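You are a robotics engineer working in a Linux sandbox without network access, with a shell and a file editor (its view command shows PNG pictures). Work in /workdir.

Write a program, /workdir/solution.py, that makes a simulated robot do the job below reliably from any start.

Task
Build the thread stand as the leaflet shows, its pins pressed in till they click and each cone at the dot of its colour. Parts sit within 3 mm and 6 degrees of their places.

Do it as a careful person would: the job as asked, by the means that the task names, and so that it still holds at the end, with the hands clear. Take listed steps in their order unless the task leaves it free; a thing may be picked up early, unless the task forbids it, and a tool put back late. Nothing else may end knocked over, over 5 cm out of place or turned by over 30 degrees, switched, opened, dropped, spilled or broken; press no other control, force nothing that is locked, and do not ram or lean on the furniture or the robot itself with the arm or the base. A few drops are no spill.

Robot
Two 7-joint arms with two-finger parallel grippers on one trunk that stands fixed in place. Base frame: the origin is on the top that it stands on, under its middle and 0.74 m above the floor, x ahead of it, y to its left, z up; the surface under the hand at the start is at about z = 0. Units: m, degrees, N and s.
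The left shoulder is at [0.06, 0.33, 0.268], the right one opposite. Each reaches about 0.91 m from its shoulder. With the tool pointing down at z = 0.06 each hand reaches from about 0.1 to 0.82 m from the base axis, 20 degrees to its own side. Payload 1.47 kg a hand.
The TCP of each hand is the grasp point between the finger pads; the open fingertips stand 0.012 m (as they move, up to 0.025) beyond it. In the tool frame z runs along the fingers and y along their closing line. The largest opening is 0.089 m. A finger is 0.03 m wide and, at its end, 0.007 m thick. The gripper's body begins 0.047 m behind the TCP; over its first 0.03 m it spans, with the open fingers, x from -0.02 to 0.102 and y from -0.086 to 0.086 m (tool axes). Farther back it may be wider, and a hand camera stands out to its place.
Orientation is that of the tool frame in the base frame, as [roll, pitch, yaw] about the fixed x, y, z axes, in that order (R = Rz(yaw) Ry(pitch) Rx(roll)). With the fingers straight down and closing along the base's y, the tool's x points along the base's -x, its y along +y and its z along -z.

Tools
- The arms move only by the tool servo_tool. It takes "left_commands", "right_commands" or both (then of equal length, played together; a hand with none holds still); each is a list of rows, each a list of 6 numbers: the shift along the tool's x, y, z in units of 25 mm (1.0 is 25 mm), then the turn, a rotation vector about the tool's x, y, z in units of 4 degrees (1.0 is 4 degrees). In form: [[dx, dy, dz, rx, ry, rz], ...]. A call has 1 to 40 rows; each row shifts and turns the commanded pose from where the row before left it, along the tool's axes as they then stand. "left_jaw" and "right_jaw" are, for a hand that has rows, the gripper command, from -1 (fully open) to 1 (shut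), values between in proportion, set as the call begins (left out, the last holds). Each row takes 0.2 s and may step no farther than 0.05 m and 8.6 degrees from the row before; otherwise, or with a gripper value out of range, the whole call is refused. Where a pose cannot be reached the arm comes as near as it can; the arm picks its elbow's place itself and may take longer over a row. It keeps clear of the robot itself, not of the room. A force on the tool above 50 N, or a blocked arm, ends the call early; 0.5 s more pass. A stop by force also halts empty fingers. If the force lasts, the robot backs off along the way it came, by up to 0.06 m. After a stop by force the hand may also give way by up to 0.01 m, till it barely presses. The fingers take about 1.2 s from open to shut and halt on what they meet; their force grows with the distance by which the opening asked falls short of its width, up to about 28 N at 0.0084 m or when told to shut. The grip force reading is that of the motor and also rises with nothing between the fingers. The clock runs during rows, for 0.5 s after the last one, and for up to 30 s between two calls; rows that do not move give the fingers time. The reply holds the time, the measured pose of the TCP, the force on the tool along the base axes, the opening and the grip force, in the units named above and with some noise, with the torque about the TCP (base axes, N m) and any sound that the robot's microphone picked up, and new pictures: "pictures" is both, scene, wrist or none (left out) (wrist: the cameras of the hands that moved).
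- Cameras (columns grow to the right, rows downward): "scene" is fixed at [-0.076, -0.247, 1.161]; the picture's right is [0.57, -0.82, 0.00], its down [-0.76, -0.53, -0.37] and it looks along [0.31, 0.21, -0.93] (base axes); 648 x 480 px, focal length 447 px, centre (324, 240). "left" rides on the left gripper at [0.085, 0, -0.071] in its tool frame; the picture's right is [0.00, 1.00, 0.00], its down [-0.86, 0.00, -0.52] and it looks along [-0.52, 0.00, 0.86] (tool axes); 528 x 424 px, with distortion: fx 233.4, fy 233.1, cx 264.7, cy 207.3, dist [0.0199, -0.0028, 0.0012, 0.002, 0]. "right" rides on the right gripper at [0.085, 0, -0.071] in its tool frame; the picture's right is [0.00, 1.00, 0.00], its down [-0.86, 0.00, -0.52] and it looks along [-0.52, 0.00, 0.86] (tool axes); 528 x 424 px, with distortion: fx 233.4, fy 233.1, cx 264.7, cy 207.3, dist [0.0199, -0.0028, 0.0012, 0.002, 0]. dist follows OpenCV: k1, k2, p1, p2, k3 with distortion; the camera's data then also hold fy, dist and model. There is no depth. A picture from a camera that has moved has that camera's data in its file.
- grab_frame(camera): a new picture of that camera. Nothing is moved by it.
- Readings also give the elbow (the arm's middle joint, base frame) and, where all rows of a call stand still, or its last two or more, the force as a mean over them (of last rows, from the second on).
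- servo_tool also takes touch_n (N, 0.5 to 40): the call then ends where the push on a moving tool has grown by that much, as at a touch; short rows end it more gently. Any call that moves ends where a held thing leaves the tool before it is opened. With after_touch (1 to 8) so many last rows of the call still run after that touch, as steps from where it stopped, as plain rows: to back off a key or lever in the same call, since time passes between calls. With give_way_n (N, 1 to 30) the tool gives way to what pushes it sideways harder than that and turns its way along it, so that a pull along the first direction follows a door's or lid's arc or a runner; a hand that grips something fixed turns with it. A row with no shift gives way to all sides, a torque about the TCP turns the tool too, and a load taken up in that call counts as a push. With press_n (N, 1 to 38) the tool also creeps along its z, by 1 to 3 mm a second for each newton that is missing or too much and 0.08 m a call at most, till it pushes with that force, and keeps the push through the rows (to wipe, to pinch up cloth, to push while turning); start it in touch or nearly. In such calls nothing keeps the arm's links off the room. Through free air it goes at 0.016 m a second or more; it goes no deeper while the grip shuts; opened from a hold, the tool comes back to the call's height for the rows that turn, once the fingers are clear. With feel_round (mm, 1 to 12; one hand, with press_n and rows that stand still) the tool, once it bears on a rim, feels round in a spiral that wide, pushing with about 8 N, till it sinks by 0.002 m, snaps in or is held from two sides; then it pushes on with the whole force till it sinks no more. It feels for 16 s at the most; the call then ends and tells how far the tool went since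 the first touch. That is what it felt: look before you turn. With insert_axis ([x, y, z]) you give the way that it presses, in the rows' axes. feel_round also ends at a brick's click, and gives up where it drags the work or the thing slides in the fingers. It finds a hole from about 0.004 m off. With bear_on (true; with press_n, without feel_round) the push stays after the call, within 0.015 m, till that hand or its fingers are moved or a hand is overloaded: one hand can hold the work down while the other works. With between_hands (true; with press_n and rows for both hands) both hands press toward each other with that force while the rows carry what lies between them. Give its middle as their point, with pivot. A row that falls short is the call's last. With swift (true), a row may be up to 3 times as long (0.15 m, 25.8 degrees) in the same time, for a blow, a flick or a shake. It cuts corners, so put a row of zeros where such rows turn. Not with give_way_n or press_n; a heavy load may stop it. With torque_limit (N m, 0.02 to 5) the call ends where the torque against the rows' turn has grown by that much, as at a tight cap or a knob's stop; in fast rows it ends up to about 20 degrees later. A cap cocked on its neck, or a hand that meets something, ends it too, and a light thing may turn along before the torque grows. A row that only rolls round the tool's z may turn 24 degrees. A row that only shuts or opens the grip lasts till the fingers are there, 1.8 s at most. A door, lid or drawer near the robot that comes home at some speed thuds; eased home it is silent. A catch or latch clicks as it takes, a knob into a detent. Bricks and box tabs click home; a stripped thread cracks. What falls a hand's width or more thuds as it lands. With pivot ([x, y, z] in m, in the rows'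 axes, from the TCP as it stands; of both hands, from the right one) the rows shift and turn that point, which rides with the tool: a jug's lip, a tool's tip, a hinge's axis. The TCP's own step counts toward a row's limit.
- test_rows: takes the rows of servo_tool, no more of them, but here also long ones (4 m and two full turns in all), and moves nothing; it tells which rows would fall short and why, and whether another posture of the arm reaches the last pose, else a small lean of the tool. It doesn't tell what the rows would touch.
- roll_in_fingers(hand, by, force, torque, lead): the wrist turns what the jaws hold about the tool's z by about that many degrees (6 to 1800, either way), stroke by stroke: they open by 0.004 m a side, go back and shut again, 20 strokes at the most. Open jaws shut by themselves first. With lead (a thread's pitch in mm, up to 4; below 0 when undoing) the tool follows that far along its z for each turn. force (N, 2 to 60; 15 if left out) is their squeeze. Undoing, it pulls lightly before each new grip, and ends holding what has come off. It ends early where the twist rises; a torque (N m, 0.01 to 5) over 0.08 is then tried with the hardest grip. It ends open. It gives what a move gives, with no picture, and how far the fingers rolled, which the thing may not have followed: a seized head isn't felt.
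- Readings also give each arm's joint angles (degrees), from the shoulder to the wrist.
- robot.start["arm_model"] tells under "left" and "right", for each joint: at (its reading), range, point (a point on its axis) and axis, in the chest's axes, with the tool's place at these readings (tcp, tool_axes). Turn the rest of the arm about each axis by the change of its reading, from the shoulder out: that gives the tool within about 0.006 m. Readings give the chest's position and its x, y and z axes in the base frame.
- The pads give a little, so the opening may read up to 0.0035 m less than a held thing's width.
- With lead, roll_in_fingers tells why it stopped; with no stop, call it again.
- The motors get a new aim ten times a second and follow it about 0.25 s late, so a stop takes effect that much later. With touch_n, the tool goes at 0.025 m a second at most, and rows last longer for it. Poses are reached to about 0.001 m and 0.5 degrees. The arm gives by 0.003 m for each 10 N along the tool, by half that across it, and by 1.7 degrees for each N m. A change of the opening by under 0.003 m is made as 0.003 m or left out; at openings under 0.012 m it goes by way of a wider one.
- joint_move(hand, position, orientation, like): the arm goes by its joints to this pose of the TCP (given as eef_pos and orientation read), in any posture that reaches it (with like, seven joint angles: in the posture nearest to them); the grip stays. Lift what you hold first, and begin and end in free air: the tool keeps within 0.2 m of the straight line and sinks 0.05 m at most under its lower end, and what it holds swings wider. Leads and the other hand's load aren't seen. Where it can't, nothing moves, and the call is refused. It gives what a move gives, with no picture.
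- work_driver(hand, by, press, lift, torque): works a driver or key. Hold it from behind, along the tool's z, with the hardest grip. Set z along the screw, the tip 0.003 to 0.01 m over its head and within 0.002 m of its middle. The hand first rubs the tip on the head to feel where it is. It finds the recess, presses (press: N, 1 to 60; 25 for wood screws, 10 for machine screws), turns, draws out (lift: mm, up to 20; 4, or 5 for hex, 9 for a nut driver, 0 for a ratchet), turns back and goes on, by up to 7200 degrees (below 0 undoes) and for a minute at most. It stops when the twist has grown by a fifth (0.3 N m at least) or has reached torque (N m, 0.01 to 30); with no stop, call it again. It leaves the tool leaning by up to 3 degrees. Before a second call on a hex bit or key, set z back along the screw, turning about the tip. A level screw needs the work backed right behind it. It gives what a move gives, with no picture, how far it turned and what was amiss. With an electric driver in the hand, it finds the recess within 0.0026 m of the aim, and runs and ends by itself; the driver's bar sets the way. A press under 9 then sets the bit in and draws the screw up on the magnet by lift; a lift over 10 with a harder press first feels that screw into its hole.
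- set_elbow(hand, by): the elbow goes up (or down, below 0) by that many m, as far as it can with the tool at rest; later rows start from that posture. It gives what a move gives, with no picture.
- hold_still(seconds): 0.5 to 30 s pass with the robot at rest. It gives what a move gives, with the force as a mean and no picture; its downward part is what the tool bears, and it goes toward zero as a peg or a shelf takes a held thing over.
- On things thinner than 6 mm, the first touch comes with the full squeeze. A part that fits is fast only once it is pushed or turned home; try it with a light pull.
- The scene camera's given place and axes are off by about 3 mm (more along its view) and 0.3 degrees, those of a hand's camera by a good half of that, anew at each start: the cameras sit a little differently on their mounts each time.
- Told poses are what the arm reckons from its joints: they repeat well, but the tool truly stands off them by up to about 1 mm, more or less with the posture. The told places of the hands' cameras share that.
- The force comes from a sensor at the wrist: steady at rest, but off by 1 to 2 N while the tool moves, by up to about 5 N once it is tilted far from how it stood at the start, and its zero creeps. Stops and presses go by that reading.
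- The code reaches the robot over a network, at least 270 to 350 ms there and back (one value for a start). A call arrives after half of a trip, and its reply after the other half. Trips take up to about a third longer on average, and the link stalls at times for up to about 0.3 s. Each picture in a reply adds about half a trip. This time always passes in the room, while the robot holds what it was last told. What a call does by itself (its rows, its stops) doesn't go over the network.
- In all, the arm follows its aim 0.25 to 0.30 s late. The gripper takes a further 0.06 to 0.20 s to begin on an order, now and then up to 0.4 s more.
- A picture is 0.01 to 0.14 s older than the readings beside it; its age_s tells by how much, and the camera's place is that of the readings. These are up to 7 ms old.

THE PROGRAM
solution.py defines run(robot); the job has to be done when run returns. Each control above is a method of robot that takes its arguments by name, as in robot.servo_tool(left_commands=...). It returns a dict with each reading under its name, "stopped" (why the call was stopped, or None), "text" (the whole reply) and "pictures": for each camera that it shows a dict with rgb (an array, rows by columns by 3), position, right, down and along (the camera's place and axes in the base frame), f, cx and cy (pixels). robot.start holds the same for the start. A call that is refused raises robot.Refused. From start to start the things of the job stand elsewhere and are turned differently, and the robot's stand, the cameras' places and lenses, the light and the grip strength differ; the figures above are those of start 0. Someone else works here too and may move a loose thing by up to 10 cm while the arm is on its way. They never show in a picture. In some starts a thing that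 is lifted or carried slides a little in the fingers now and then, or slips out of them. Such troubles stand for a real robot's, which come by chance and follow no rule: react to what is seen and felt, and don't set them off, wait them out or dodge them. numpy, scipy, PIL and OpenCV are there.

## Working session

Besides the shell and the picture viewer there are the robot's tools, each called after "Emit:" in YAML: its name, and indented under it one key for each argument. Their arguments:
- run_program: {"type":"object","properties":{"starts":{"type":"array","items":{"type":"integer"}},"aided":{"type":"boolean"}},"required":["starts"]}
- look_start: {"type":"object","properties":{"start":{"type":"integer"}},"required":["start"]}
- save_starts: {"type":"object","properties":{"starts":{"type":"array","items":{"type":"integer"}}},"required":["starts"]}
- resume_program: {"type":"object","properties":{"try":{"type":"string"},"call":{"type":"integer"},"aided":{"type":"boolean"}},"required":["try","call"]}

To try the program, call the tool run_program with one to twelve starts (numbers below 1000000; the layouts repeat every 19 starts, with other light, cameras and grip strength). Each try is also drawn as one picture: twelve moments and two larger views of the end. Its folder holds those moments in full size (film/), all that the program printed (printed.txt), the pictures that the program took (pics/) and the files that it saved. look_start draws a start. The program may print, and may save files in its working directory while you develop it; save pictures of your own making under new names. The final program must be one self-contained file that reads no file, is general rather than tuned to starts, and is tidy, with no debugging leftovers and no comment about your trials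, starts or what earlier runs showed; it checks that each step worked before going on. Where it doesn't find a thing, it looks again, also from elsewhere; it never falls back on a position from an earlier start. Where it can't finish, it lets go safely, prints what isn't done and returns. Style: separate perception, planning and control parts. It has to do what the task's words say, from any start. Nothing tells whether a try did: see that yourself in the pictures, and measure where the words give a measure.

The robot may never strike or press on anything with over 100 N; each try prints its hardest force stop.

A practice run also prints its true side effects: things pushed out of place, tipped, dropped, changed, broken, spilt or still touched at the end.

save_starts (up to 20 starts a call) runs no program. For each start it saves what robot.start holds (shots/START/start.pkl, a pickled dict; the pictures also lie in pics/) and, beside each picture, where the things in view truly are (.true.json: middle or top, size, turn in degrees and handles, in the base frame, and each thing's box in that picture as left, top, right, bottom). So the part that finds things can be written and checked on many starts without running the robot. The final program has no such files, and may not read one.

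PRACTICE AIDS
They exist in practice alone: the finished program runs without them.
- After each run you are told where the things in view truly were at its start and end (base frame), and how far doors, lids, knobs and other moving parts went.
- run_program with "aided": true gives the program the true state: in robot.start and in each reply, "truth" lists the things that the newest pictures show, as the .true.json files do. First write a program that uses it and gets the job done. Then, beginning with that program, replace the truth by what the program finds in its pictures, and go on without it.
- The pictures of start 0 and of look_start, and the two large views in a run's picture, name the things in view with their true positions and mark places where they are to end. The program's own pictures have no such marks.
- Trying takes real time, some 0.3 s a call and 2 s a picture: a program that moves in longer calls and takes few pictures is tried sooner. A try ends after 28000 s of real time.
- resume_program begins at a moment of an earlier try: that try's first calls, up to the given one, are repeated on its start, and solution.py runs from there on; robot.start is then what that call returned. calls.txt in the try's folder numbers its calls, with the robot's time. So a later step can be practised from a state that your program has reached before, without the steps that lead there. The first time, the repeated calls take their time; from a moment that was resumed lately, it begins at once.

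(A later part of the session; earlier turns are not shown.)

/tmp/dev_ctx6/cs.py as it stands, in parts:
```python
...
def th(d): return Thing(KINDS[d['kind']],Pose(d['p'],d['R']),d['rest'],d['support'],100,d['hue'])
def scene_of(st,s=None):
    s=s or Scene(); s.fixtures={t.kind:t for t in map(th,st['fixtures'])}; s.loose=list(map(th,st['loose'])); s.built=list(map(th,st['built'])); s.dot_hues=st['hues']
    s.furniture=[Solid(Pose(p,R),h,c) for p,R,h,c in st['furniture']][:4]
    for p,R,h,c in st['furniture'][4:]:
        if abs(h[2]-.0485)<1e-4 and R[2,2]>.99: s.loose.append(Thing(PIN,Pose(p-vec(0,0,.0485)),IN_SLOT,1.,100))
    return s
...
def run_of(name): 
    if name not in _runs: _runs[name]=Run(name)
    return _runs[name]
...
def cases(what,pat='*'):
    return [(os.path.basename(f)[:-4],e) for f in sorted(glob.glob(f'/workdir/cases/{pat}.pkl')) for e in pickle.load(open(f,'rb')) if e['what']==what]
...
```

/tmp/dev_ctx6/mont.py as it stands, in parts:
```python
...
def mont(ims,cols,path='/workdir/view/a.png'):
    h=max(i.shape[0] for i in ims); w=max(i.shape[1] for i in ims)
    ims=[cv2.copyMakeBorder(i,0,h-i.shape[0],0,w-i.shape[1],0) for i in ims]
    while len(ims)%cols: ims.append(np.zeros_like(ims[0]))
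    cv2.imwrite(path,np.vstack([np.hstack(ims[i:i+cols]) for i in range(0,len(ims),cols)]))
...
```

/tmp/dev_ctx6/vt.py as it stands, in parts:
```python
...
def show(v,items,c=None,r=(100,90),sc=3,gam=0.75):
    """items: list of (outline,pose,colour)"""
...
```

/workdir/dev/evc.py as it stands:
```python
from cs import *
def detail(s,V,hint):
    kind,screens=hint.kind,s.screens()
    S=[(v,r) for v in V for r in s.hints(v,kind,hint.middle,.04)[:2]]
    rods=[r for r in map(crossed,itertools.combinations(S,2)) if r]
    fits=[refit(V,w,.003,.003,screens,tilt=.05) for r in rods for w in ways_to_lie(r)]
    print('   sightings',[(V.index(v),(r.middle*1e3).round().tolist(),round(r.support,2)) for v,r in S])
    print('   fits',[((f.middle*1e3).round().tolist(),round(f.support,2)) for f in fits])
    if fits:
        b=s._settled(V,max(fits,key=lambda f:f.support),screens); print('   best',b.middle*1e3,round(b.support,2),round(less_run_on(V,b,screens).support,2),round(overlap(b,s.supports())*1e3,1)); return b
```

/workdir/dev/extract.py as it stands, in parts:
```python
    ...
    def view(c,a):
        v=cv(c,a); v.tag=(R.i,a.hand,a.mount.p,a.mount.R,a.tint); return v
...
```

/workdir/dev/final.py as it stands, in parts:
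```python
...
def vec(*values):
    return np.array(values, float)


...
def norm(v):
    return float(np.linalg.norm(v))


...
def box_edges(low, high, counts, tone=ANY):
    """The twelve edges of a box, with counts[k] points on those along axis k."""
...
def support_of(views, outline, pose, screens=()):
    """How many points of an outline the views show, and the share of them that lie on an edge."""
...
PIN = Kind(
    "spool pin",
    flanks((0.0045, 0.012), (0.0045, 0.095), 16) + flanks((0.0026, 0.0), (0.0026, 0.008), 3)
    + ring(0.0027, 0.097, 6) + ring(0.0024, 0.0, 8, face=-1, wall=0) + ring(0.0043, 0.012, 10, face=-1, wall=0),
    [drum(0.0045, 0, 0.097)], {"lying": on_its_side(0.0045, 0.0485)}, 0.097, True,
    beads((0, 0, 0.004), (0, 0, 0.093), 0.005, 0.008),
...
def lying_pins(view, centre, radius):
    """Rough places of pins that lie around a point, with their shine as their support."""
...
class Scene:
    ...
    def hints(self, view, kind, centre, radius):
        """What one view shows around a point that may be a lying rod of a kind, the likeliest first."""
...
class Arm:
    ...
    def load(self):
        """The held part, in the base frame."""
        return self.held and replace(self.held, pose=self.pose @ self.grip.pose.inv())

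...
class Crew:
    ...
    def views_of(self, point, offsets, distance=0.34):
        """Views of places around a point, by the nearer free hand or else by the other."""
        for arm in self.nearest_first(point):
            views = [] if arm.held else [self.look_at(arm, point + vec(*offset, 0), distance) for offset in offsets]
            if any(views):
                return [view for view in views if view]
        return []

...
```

View /workdir/view/a.png

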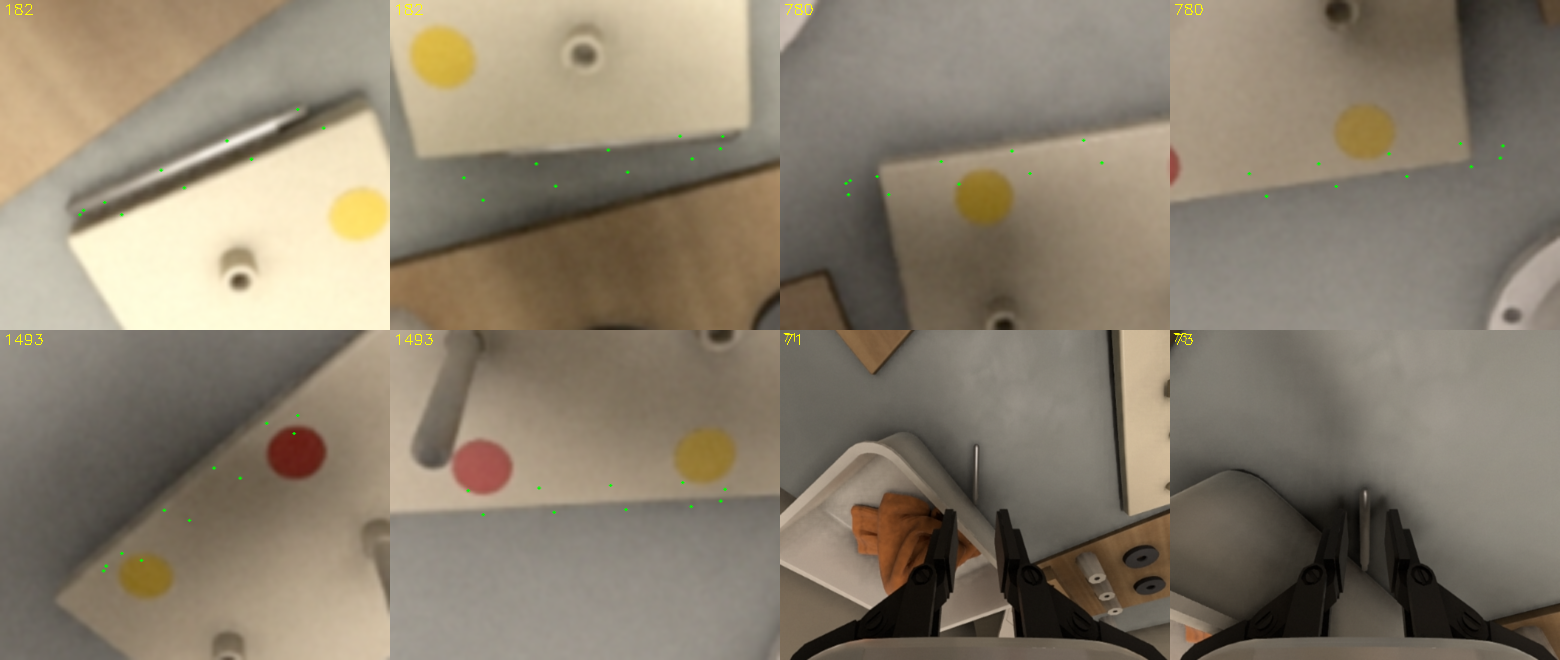

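```bash
cd /workdir/dev; ./py <<'E'
from evc import *
O=PIN.outline; fl=[O[(O.radius*s>.004)] for s in (1,-1)]
for n,e in cases('confirm'):
    if e['hint']['kind']!='spool pin' or not e['ok']: continue
    s=scene_of(e['before']); V=views_of(n,e); old=[tuple(x['p']) for x in e['before']['loose']]
    b=[th(x) for x in e['after']['loose'] if x['kind']=='spool pin' and tuple(x['p']) not in old][0]
    print(n[-3:],e['i'],round(b.support,2),[[round(support_of([v],f,b.pose).support,2) for f in fl] for v in V])
names=set()
for k in range(19):
    for x in json.load(open(f'/workdir/shots/{k}/pics/000_scene.true.json'))['things']: names.add(x['name'])
print(names)
n='020_start106'; T=vec(.5,-.151,.0045); ims=[]
for _,e in cases('spot',n):
    if e['kind']=='spool pin' and e['i']>73 and norm((e['c']-T)[:2])<.15:
        s=scene_of(e['before'])
        for v in views_of(n,e):
            H=[(round(h.support,2),(h.middle*1e3).round()) for h in lying_pins(v,e['c'],.2) if norm((h.middle-T)[:2])<.05]
            print(e['i'],e['c'],sorted(H,key=lambda h:-h[0])[:1],[round(h.support,2) for h in s.hints(v,PIN,e['c'],.2) if norm((h.middle-T)[:2])<.05])
            if len(ims)<7: ims.append(lab(show(v,c=T,r=(65,55),sc=3),e['i']))
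v=run_of(n).view(71); b=s.furniture[3]
ims.append(show(v,[(box_edges(-b.half,b.half,(40,40,12)),b.pose,(0,255,0))],c=T,r=(195,165),sc=1))
mont(ims,4)
E
```

```text
t88 105 0.63 [[0.97, 0.32], [0.32, 0.98]]
t88 171 0.8 [[0.93, 0.96], [0.66, 0.93]]
t88 191 0.73 [[0.66, 0.55], [0.83, 0.87]]
101 182 0.53 [[0.98, 0.88], [0.38, 0.28]]
106 67 0.59 [[0.17, 0.54], [0.52, 0.41]]
106 261 0.65 [[0.77, 0.38], [0.71, 0.61]]
106 275 0.5 [[0.12, 0.18], [0.03, 0.25], [0.14, 0.24], [0.17, 0.2]]
106 311 0.65 [[0.78, 0.67], [0.56, 0.21]]
106 315 0.74 [[0.78, 0.6], [0.36, 0.28]]
106 524 0.59 [[0.36, 0.11], [0.19, 0.55], [0.27, 0.09]]
106 780 0.55 [[0.29, 0.16], [0.23, 0.33]]
106 807 0.54 [[0.34, 0.21], [0.25, 0.25]]
106 1183 0.51 [[0.31, 0.2], [0.15, 0.32]]
106 1493 0.52 [[0.11, 0.18], [0.21, 0.23], [0.17, 0.41]]
{'red overlocking cone', 'thread guide', 'green overlocking cone', 'thread stand base', 'yellow overlocking cone', 'blue overlocking cone', 'felt pad', 'cone holder', 'spool pin', 'guide mast'}
82 [ 0.5  -0.15  0.  ] [(0.96, array([ 498., -152.,    9.]))] [0.96, 0.46]
82 [ 0.5  -0.15  0.  ] [(0.99, array([ 497., -156.,    9.]))] [0.99, 0.51, 0.41]
86 [ 0.48 -0.16  0.  ] [(0.91, array([ 498., -152.,    9.]))] [0.91, 0.47]
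86 [ 0.48 -0.16  0.  ] [(0.98, array([ 496., -158.,    9.]))] [0.98, 0.5, 0.48]
257 [ 0.42 -0.18  0.  ] [(1.0, array([ 497., -153.,    9.]))] [1.0, 0.45]
257 [ 0.42 -0.18  0.  ] [(0.45, array([ 471., -191.,    9.]))] [0.45, 0.43]
390 [ 0.48 -0.16  0.  ] [(1.0, array([ 495., -156.,    9.]))] [1.0, 0.45]
390 [ 0.48 -0.16  0.  ] [(0.97, array([ 505., -134.,    9.]))] [0.97, 0.6, 0.49, 0.44]
489 [ 0.48 -0.16  0.  ] [(0.91, array([ 503., -108.,    9.]))] [0.91, 0.51, 0.42, 0.4]
489 [ 0.48 -0.16  0.  ] [(1.0, array([ 495., -156.,    9.]))] [1.0, 0.46]
630 [ 0.48 -0.16  0.  ] [(1.0, array([ 495., -156.,    9.]))] [1.0, 0.48]
630 [ 0.48 -0.16  0.  ] [(0.91, array([ 506., -136.,    9.]))] [0.91, 0.75, 0.64, 0.64, 0.42]
896 [ 0.48 -0.16  0.  ] [(0.91, array([ 499., -153.,    9.]))] [0.91, 0.46, 0.41, 0.38]
896 [ 0.48 -0.16  0.  ] [(1.0, array([ 496., -157.,    9.]))] [1.0, 0.48, 0.46]
1276 [ 0.48 -0.16  0.  ] [(1.0, array([ 496., -153.,    9.]))] [1.0, 0.48]
1276 [ 0.48 -0.16  0.  ] [(0.8, array([ 496., -158.,    9.]))] [0.8, 0.75, 0.4]
```

View /workdir/view/a.png

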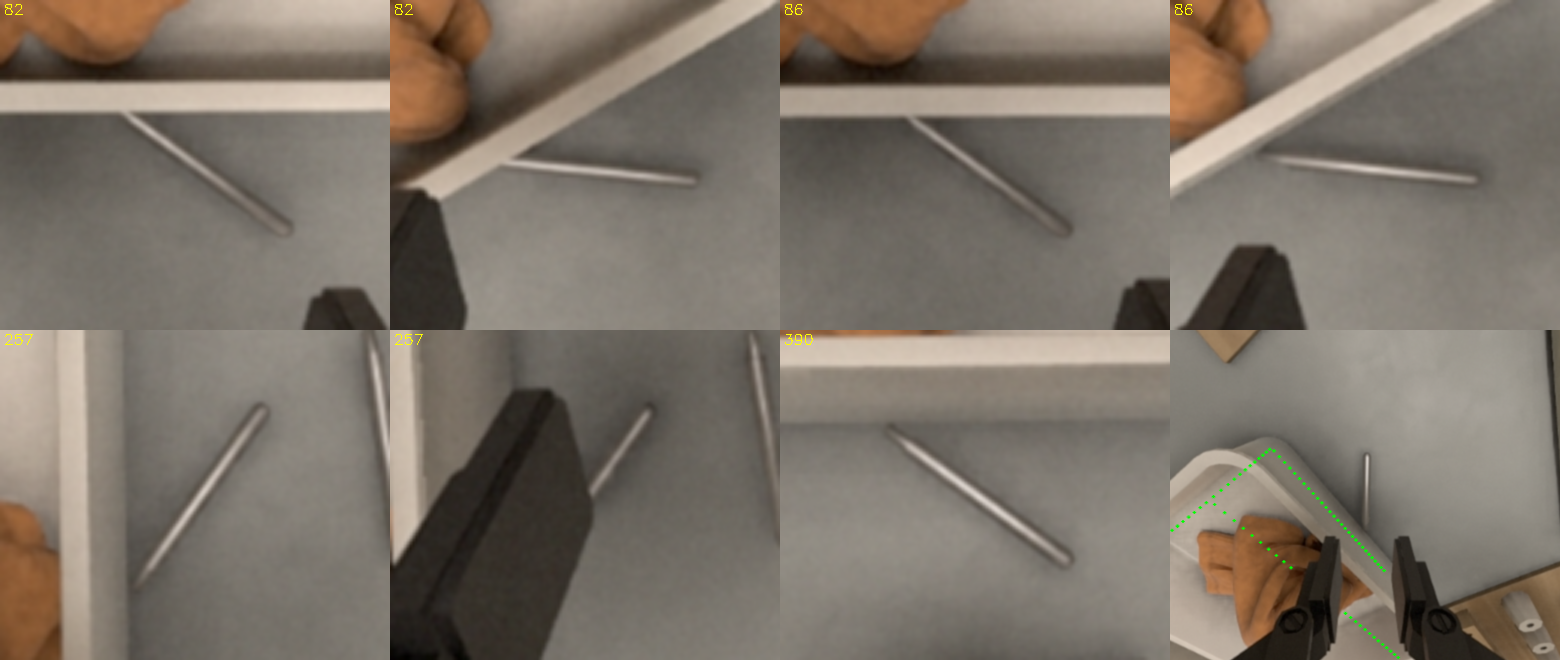

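```bash
cd /workdir; wc -l dev/p*.py; cat dev/mk.sh
```

```text
     5 dev/p0_head.py
   145 dev/p1_geom.py
   198 dev/p2_arm.py
   321 dev/p3a_view.py
   172 dev/p3b_parts.py
   259 dev/p3c_find.py
   307 dev/p3d_scene.py
   236 dev/p4_plan.py
   273 dev/p4b_grips.py
   143 dev/p5_control.py
   163 dev/p5b_crew.py
   160 dev/p6_survey.py
   393 dev/p7_job.py
  2775 total
cd /workdir/dev
cat p0_head.py p1_geom.py p2_arm.py p3a_view.py p3b_parts.py p3c_find.py p3d_scene.py p4_plan.py p4b_grips.py p5_control.py p5b_crew.py p6_survey.py p7_job.py > final.py
if [ "$1" = final ]; then cp final.py ../solution.py; else cat final.py dbg.py $1 > ../solution.py; fi
python3 -m pyflakes final.py 2>/dev/null; python3 -c "import final"
```

```bash
cd /workdir/dev; cat p5_control.py
```

```text
# =====================================================================================
# Control: one arm with its hand and camera
# =====================================================================================


class Slipped(Stuck):
    """The held part has left the fingers."""

    def __init__(self, arm):
        super().__init__(f"the {arm.held.kind.name} has slipped out of the {arm.hand} hand")
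        self.arm = arm


def rows_between(a, b, step):
    """Rows for servo_tool that carry the tool straight from one pose to another."""
    count = max(1, int(np.ceil(max(norm(b.p - a.p) / step, a.turn_to(b) / 7))))
    poses = [a.toward(b, i / count) for i in range(count + 1)]
    moves = [before.inv() @ after for before, after in zip(poses, poses[1:])]
    return [[*(move.p / 0.025).tolist(), *(np.degrees(rotvec_of(move.R)) / 4).tolist()] for move in moves]


class Arm:
    """Moves one arm. `readings` is the robot's latest reply, shared by both arms."""

    def __init__(self, robot, hand, readings):
        self.robot, self.hand, self.readings = robot, hand, readings
        self.aim = self.pose
        self.mount, self.tint = Pose(), 1.0
        self.held = self.grip = None
        self.heard_click = False

    @property
    def pose(self):
        turn = Rotation.from_euler("xyz", self.readings[f"{self.hand}_orientation"], degrees=True)
        return Pose(self.readings[f"{self.hand}_eef_pos"], turn.as_matrix())

    @property
    def q(self):
        return joints_from(self.hand, self.readings[f"{self.hand}_joint angles"])

    @property
    def opening(self):
        return self.readings[f"{self.hand}_opening"]

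    def grips(self, width):
        """Whether the fingers press on something of about that width."""
        return self.opening > 0.45 * width and self.readings[f"{self.hand}_grip_force"] > 0.8

    @property
    def load(self):
        """The held part, in the base frame."""
        return self.held and replace(self.held, pose=self.pose @ self.grip.pose.inv())

    @property
    def grip_frame(self):
        """The tool's axes at the place where the part is held."""
        return Pose(self.load.pose @ vec(*self.grip.hold.point), self.pose.R)

    def correct_grip(self, seen):
        """Takes note that the held part has been seen or felt in another pose."""
        hold = replace(self.grip.hold, point=tuple(seen.inv() @ self.grip_frame.p))
        self.grip = replace(self.grip, hold=hold, pose=seen.inv() @ self.pose)

    def hull(self, loaded=True):
        spheres = hand_spheres(self.opening)
        if self.held and loaded:
            return np.vstack([spheres, moved_spheres(self.grip.pose.inv(), self.held.kind.hull)])
        return spheres

    def spheres(self, loaded=True):
        return arm_spheres(self.hand, self.q, self.hull(loaded))

    def _take(self, reply):
        self.readings.update(reply)
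        self.heard_click |= any(line.startswith("heard") and ("snap" in line or "click" in line)
                                for line in reply["text"].splitlines())
        if reply["stopped"] or norm(self.pose.p - self.aim.p) > 0.004:
            self.aim = self.pose
        if self.held and not self.grips(self.grip.hold.width):
            raise Slipped(self)
        return reply

    def servo(self, target, step=0.03, opening=None, wait=0, **options):
        """Runs the tool straight to a pose and returns the reply."""
        rows = rows_between(self.aim, target, max(step, norm(target.p - self.aim.p) / 36)) + [[0.0] * 6] * wait
        options[f"{self.hand}_commands"] = rows
        if opening is not None:
            options[f"{self.hand}_jaw"] = float(np.clip(1 - 2 * opening / FULL_OPENING, -1, 1))
        reply = self.robot.servo_tool(**options)
        self.aim = target
        return self._take(reply)

    def move(self, target, step=0.03, **options):
        """A straight move through free air, which has to arrive."""
        stopped = self.servo(target, step, **options)["stopped"]
        if stopped or norm(self.pose.p - target.p) > 0.006:
            raise Stuck(f"the {self.hand} hand did not get where it should ({stopped or 'out of reach'})")

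    def feel_to(self, target, force, step=0.005, **options):
        """Moves until the hand meets something; returns how much of the way is left."""
        way = unit(target.p - self.aim.p)
        self.servo(target, step, touch_n=force, **options)
        return float((target.p - self.pose.p) @ way)

    def feel_round(self, reach, force):
        """Feels for a hole below the held part and pushes the part into it; tells whether it was found."""
        down = (self.pose.R.T @ -EZ).tolist()
        stopped = self.servo(self.aim, wait=2, press_n=force, feel_round=reach, insert_axis=down)["stopped"]
        self.aim = self.pose
        return self.heard_click or "sank" in (stopped or "")

    def close(self, kind, width):
        """Shuts the fingers on a part, but only lightly on felt; tells whether they hold it."""
        for _ in range(2):
            if not self.servo(self.aim, opening=width - 0.006 if kind is PAD else 0.0, wait=2)["stopped"]:
                break
        return self.grips(width) and 0.75 * width - 0.002 < self.opening < width + 0.008

    def release(self):
        opening = self.grip.opening
        self.held = self.grip = None
        self.servo(self.aim, opening=opening, wait=1)

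    def swing_to(self, q):
        """Goes by the joints to a posture, in smaller steps where the robot refuses a large one.

        False if the arm ends in another posture."""
        target = tool_pose(self.hand, q)
        try:
            reply = self.robot.joint_move(
                hand=self.hand, position=target.p.tolist(), like=joints_as_read(self.hand, q).tolist(),
                orientation=Rotation.from_matrix(target.R).as_euler("xyz", degrees=True).tolist())
        except self.robot.Refused:
            if np.abs(self.q - q).max() > 0.15:
                return self.swing_to((self.q + q) / 2) and self.swing_to(q)
            self.move(target)
        else:
            self.aim = target
            if self._take(reply)["stopped"]:
                raise Stuck(f"the {self.hand} arm was stopped ({reply['stopped']})")
        return np.abs(self.q - q).max() < 0.35
```

```bash
cd /workdir/dev; cat p7_job.py
```

```text
# =====================================================================================
# The job: taking parts and changing the grip on them
# =====================================================================================

TOUCH = 5  # N


class Handler:
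    """Gets a part into a hand, in a grip with which it can be built in."""

    def __init__(self, crew, survey):
        self.crew, self.survey, self.scene = crew, survey, crew.scene

    def fetch(self, step):
        """Returns the arm that holds a part for the step."""
        for _ in range(8):
            arm = next((arm for arm in self.crew.arms if arm.held), None)
            if arm is None:
                self.pick_up(self.survey.find(step.kind, step.hue, self.scene.base @ step.pose().p))
            elif (arm.held.kind, arm.held.hue) != (step.kind, step.hue):
                self.put_down(arm)
            elif arm.grip.is_final:
                return arm
            elif not self.hand_over(arm):
                self.put_down(arm)
        raise Stuck(f"no grip on the {step.kind.name} serves")

    def plan_pick(self, thing):
        """(arm, stroke) of the best way to pick a part up, or None."""
        plans, levels = [], self.scene.levels_under(thing)
        for play, final in itertools.product(PLAYS, (True, False)):
            strokes = picking_strokes(thing, levels, play, final)
            for arm in self.crew.nearest_first(thing.middle):
                plans += [(arm, stroke) for stroke in [self.crew.plan(arm, strokes, [thing])] if stroke]
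                if any(stroke.cost < 4 for _, stroke in plans):
                    break
            if any(stroke.cost < (8 if final else 16) for _, stroke in plans):
                break
        return min(plans, key=lambda plan: plan[1].cost, default=None)

    def pick_up(self, things):
        """Takes the first of the parts that a hand can get at. If there is none, takes what is in the way, or shoves."""
        for thing in itertools.chain(things, self.blockers(things[0])):
            plan = self.plan_pick(thing)
            if plan:
                return self.take(*plan, thing)
        return self.shove(things[0])

    def blockers(self, thing):
        """The loose parts without which a hand could get at a part."""
        neighbours = [other for other in self.scene.loose if other is not thing and other.rest != IN_SLOT
                      and norm(other.middle - thing.middle) < 0.1 + other.kind.half_length + thing.kind.half_length]
        neighbours.sort(key=lambda other: norm(other.middle - thing.middle))
        for count in range(1, len(neighbours) + 1):
            with self.scene.without(neighbours[:count]):
                is_free = self.plan_pick(thing)
            if is_free:
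                yield from reversed(neighbours[:count])
                return

    def shove(self, thing):
        """Pushes a lying part away from what it lies against."""
        crew, scene = self.crew, self.scene
        is_long = thing.rest == "lying" or not thing.kind.is_round and thing.rest in thing.kind.rests
        with scene.without([thing]):
            strokes = [stroke for level in scene.levels_under(thing) if is_long
                       for stroke in shoving_strokes(thing, level, scene.room_at)]
            plans = [(arm, crew.plan(arm, strokes, least=0.0005)) for arm in crew.arms]
        arm, stroke = min(plans, key=lambda plan: plan[1].cost if plan[1] else np.inf)
        if stroke is None:
            raise Stuck(f"neither hand can get at the {thing.kind.name}")
        crew.begin(arm, stroke)
        planned = frame_of(thing)
        self.sight([crew.look(arm, opening=0.0)], thing)
        _, start, *path, _ = [frame_of(thing) @ planned.inv() @ pose for pose in stroke.poses]
        if arm.feel_to(start, TOUCH) < 0.003:
            self.survey.note_gone(thing)
            for pose in path:
                if arm.feel_to(pose, TOUCH) > 0.003:
                    break
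        crew.rise()

    def sight(self, views, thing):
        """Fits a loose part to close views; raises if it, or anything else in view, is not where it was."""
        for gone in self.scene.check(views[-1], thing):
            self.survey.note_gone(gone)
        seen = self.scene.sight_loose(views, thing, 0.004, self.scene.screens(thing))
        if seen.support >= DOUBTFUL:
            thing.pose = seen.pose
        elif seen.seen >= 0.2 * len(thing.kind.outline):
            self.survey.note_gone(thing)
        if self.survey.lost:
            raise Stuck(f"a {self.survey.lost[0][0].name} is not where it was")

    def take(self, arm, stroke, thing):
        """Runs a picking stroke: closes in on the part by sight, grips it, and lifts it."""
        crew, grip = self.crew, stroke.grip
        thing.pose = stroke.work @ grip.pose.inv()
        crew.begin(arm, stroke, [thing])
        views = [crew.look(arm, opening=grip.opening)]
        self.sight(views, thing)
        at = thing.pose @ grip.pose
        views.append(crew.look(arm, at.shifted(-0.055 * at.axis), step=0.02))
        self.sight(views, thing)
        stroke = pick_stroke(thing, grip)
        if not crew.can_run(arm, stroke, [thing]):
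            raise Stuck(f"the {thing.kind.name} lies otherwise than it seemed from afar")
        _, at, lifted = stroke.poses
        try:
            if arm.feel_to(at, TOUCH, wait=1, pictures="wrist") > 0.003:
                raise Stuck(f"the fingers met something on their way to the {thing.kind.name}")
            seen = refit([crew.view(arm)], thing, 0.002, screens=self.scene.screens(thing))
            if seen.support < 0.25 and seen.seen >= 12 or norm(seen.middle - thing.middle) > 0.005:
                raise Stuck(f"the {thing.kind.name} is not between the fingers")
            self.close_on(arm, thing, grip)
        except Stuck:
            if thing.rest in thing.kind.rests:
                self.survey.note_missed(thing)
            arm.servo(arm.aim, opening=grip.opening, wait=1)
            arm.feel_to(arm.aim.shifted(-0.06 * arm.aim.axis), 20)
            raise
        self.scene.loose.remove(thing)
        arm.move(lifted, step=0.02)

    def close_on(self, arm, thing, grip):
        if not arm.close(thing.kind, grip.hold.width):
            raise Stuck(f"the fingers did not close on the {thing.kind.name}")
        off = (thing.pose @ grip.pose).inv() @ arm.pose.p
        arm.held, arm.grip = thing, replace(grip, pose=grip.pose @ Pose(off * vec(1, 0, 1)))

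    def hand_over(self, giver):
        """Passes the held part to the other hand; False if there is no way to do so."""
        crew, taker = self.crew, self.crew.other(giver)
        plans = []
        for give, take in itertools.islice(meeting_strokes(giver.hand, giver.held.kind, giver.grip), 54):
            give = crew.plan(giver, [replace(give, tool=giver.hull())], least=0.02)
            if give:
                load = replace(giver.held, pose=give.work @ giver.grip.pose.inv())
                beside = arm_spheres(giver.hand, give.postures[1], hand_spheres(giver.opening))
                take = crew.plan(taker, [take], [load], beside)
                plans += [(give, take)] if take else []
            if len(plans) > 5:
                break
        if not plans:
            return False
        give, take = min(plans, key=lambda plan: plan[0].cost + plan[1].cost)
        crew.begin(giver, give)
        crew.begin(taker, take)
        self.take_from(giver, taker, take.grip)
        giver.release()
        giver.move(giver.aim.shifted(-0.08 * giver.aim.axis), step=0.015)
        return True

    def take_from(self, giver, taker, grip):
        crew = self.crew
        views = [crew.look(giver), crew.look(taker, opening=grip.opening)]
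        thing = refit_held(views, giver.load, giver.grip_frame)
        thing = thing if thing.support >= DOUBTFUL else giver.load
        at = thing.pose @ grip.pose
        try:
            taker.move(at.shifted(-0.09 * at.axis))
            if taker.feel_to(at, TOUCH) > 0.003:
                raise Stuck(f"the fingers met something on their way to the {thing.kind.name}")
            self.close_on(taker, thing, grip)
        except Stuck:
            taker.servo(taker.aim, opening=grip.opening, wait=1)
            taker.move(at.shifted(-0.11 * at.axis), step=0.015)
            raise

    def lay_aside(self, arm):
        if arm.held:
            self.put_down(arm)

    def put_down(self, arm):
        """Lays the held part in an open place."""
        crew, kind = self.crew, arm.held.kind
        spots = self.scene.open_spots(kind, SHOULDER[arm.hand] * vec(0, 0.7, 0) + 0.34 * EX)
        stroke = crew.plan(arm, resting_strokes(spots, kind, arm.grip), least=0.001)
        if stroke is None:
            raise Stuck(f"there is no place to put the {kind.name} down")
        crew.begin(arm, stroke)
        arm.move(stroke.work.raised(0.025), step=0.015)
        arm.feel_to(stroke.work.raised(-0.005), 3, 0.003)
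        self.survey.note_dropped(arm.load)
        arm.release()
        for pose in retreat_from(arm.aim):
            arm.move(pose, step=0.015)


# =====================================================================================
# The job: building
# =====================================================================================

ATTEMPTS = 10
HOVERS = (0.04, 0.027, 0.014)  # heights over its place at which a held part is sighted
PIN_PUSHES = (14, 26, 38)  # N, one after the other until the pin clicks
PECKS = [vec(0, 0, 0)] + [rot_z(k * 2.4) @ EX * 0.0011 * np.sqrt(k + 1) for k in range(1, 9)]


class Builder:
    """Carries out the steps one by one, and tries a step anew where it fails."""

    def __init__(self, robot):
        self.scene = Scene()
        self.crew = Crew(robot, self.scene)
        self.survey = Survey(self.crew)
        self.handler = Handler(self.crew, self.survey)

    def carry_out(self, step):
        self.crew.tried = []
        for arm in self.crew.arms:
            arm.heard_click = False
        for attempt in range(ATTEMPTS):
            try:
                if not self.has_fallen_into_place(step):
                    self.build_in(self.handler.fetch(step), step, attempt > 0)
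                print(f"{step}: done")
                return
            except NotFound:
                raise
            except Stuck as trouble:
                print(f"{step}: {trouble}")
                self.recover(trouble)
        raise Stuck(f"{ATTEMPTS} attempts at the {step} have failed")

    def recover(self, trouble):
        for _ in range(3):
            try:
                if isinstance(trouble, Slipped):
                    self.survey.note_dropped(trouble.arm.load)
                    trouble.arm.release()
                return self.crew.rise()
            except Stuck as further:
                trouble = further

    def has_fallen_into_place(self, step):
        """Whether a part that was lost over its place is in it; a pin has to have clicked."""
        scene, thing = self.scene, Thing(step.kind, step.pose(), hue=step.hue)
        middle = thing.placed(scene.base).middle
        elsewhere = [(kind, point) for kind, point in self.survey.lost
                     if kind is not step.kind or norm((point - middle)[:2]) > 0.05]
        if len(elsewhere) == len(self.survey.lost):
            return False
        scene.built.append(thing)
        try:
            if step.kind is PIN:
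                arrived = any(arm.heard_click for arm in self.crew.arms)
            else:
                views = self.survey.views_across(middle)
                arrived = bool(views) and scene.sight_built(views, thing).support >= 0.42
        finally:
            scene.built.remove(thing)
        if arrived:
            scene.built.append(thing)
            scene.forget_unsure(step.kind)
            self.survey.lost = elsewhere
        return arrived

    def sight_base(self, views, screens):
        """The base's pose as close views show it; raises if it has to be found anew."""
        seen = self.scene.sight_base(views, screens)
        if seen.seen < 30:
            return self.scene.base
        if seen.support < DOUBTFUL:
            self.survey.lost.append((BASE, self.scene.base.p))
            raise Stuck("the base is not where it was")
        self.scene.move_fixture(BASE, seen.pose)
        return seen.pose

    def gauge(self, arm, step):
        """Feels how far a held rod has slid in the fingers, by setting it lightly on the plate beside its place."""
        stroke = self.crew.plan(arm, [stroke for y in (-0.026, 0.026) for stroke in
                                      building_strokes(self.scene.base @ Pose((0, y, 0)), step, arm.grip)])
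        if stroke:
            self.crew.begin(arm, stroke)
            arm.feel_to(stroke.work.raised(-0.012), TOUCH, 0.003)
            arm.correct_grip(arm.load.pose.raised(PLATE_TOP - arm.load.pose.p[2]))
            self.crew.rise()

    def build_in(self, arm, step, is_wary):
        crew, scene = self.crew, self.scene
        self.survey.look_for_lost()
        if is_wary and step.kind in SLOTS:
            self.gauge(arm, step)
        near = scene.at_station(step.x)
        stroke = crew.plan(arm, building_strokes(scene.base, step, arm.grip), near)
        if stroke is None:
            self.handler.put_down(arm)
            raise Stuck(f"the {arm.hand} hand cannot get to the place")
        seat = scene.base.inv() @ stroke.work @ arm.grip.pose.inv()
        crew.begin(arm, stroke, near)
        base = self.sight_base([crew.look(arm)], arm.load.solids)
        arm.move((base @ seat @ arm.grip.pose).raised(step.depth + HOVERS[0]), step=0.015, touch_n=TOUCH)
        watcher = None
        if is_wary or step.is_tight:
            watcher = crew.post_watcher(arm, base @ vec(step.x, 0, step.mouth), stroke, scene.covers(*near))
        at, offset = self.align(arm, watcher, step, seat)
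        if step.kind is PIN:
            self.press_in(arm, step, at)
        else:
            self.slip_on(arm, step, at, offset)
        thing = replace(arm.held, pose=seat.raised(-step.drop), rest="standing")
        arm.release()
        self.verify(thing, [crew.look(arm, pose, step=0.015) for pose in retreat_from(arm.aim)])

    def align(self, arm, watcher, step, seat):
        """Sights the held part against changing backgrounds as it comes down, and brings it over its place.

        Returns the tool's pose with the part at its seat, and how far the mast's top stands aside of that."""
        crew, scene = self.crew, self.scene
        sightings = []
        for hover in HOVERS:
            target = (scene.base @ seat @ arm.grip.pose).raised(step.depth + hover)
            views = [crew.look(arm, target, step=0.01, touch_n=TOUCH)]
            base = self.sight_base(views, arm.load.solids)
            if watcher:
                view = crew.look(watcher)
                views += [view] if scene.anchor(view, base, arm.load.solids) else []
            sightings += [(view, arm.pose) for view in views]
        seen = refit_held([view.moved(arm.pose @ then.inv()) for view, then in sightings], arm.load, arm.grip_frame)
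        if seen.support >= 0.45:
            arm.correct_grip(seen.pose)
        if not arm.grip.is_final:
            raise Stuck("it has slid too far in the fingers")
        offset = vec(0, 0, 0)
        if step.kind is GUIDE:
            offset = scene.sight_top([view for view, _ in sightings], scene.at_station(0)[0], base)
        at = base @ seat @ arm.grip.pose
        arm.move(at.raised(step.depth + HOVERS[-1]).shifted(offset), step=0.01)
        return at, offset

    def slip_on(self, arm, step, at, offset):
        """Lowers the held part into its place, trying places close by where it does not drop in."""
        for peck in PECKS:
            mouth = at.raised(step.depth).shifted(offset + peck)
            arm.move(mouth.raised(0.007))
            if arm.feel_to(mouth.raised(-0.008), TOUCH, 0.002) < 0.002:
                break
            arm.move(arm.aim.raised(0.006))
        else:
            raise Stuck("it does not go in")
        below = at.shifted(peck / 2).raised(-0.002)
        if arm.feel_to(below, TOUCH) > 0.005 and arm.feel_to(below, 12) > 0.009:
            raise Stuck("it does not go all the way down")

    def press_in(self, arm, step, at):
        """Feels the pin into its hole and pushes until it clicks, if need be with the palm."""
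        arm.heard_click = False
        arm.move(at.raised(step.depth + 0.004))
        left = arm.feel_to(at.raised(-0.002), TOUCH, 0.003) - 0.002
        if not arm.heard_click and not 0 < left < step.depth + 0.003:
            raise Stuck("the pin has missed its hole")
        if left > step.depth - 0.0055 and not arm.feel_round(4, 10):
            raise Stuck("the pin does not go in")
        lowest = at.raised(0.061 - at.p[2] if arm.grip.lean < 10 else -0.012)
        for force in PIN_PUSHES:
            if not arm.heard_click and norm((arm.pose.p - at.p)[:2]) < 0.005:
                arm.feel_to(arm.aim.raised(lowest.p[2] - arm.aim.p[2]), force, 0.003)
        if not arm.heard_click:
            raise Stuck("the pin does not click")

    def verify(self, thing, views):
        """Notes a part as built in, unless the views show its place empty."""
        seen = self.scene.sight_built(views, thing)
        if thing.kind is not PIN and seen.seen >= 30 and seen.support < 0.22:
            self.survey.lost.append((thing.kind, thing.placed(self.scene.base).middle))
            raise Stuck("it has not stayed in its place")
        self.scene.built.append(thing)

    def stand_back(self):
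        """Lays down whatever is still held and takes both hands away from the work."""
        for arm in self.crew.arms:
            for action in (self.handler.lay_aside, self.crew.withdraw):
                try:
                    action(arm)
                except Stuck as trouble:
                    print(f"standing back: {trouble}")
                    self.recover(trouble)


def run(robot):
    builder = Builder(robot)
    steps = None
    try:
        builder.survey.take_stock()
        steps = building_steps(builder.scene.dot_hues)
        while steps:
            builder.carry_out(steps[0])
            steps.pop(0)
        print("The thread stand is built.")
    except Stuck as trouble:
        print(f"Giving up: {trouble}. Not done: {', '.join(map(str, steps)) if steps else 'all steps'}.")
    builder.stand_back()
```

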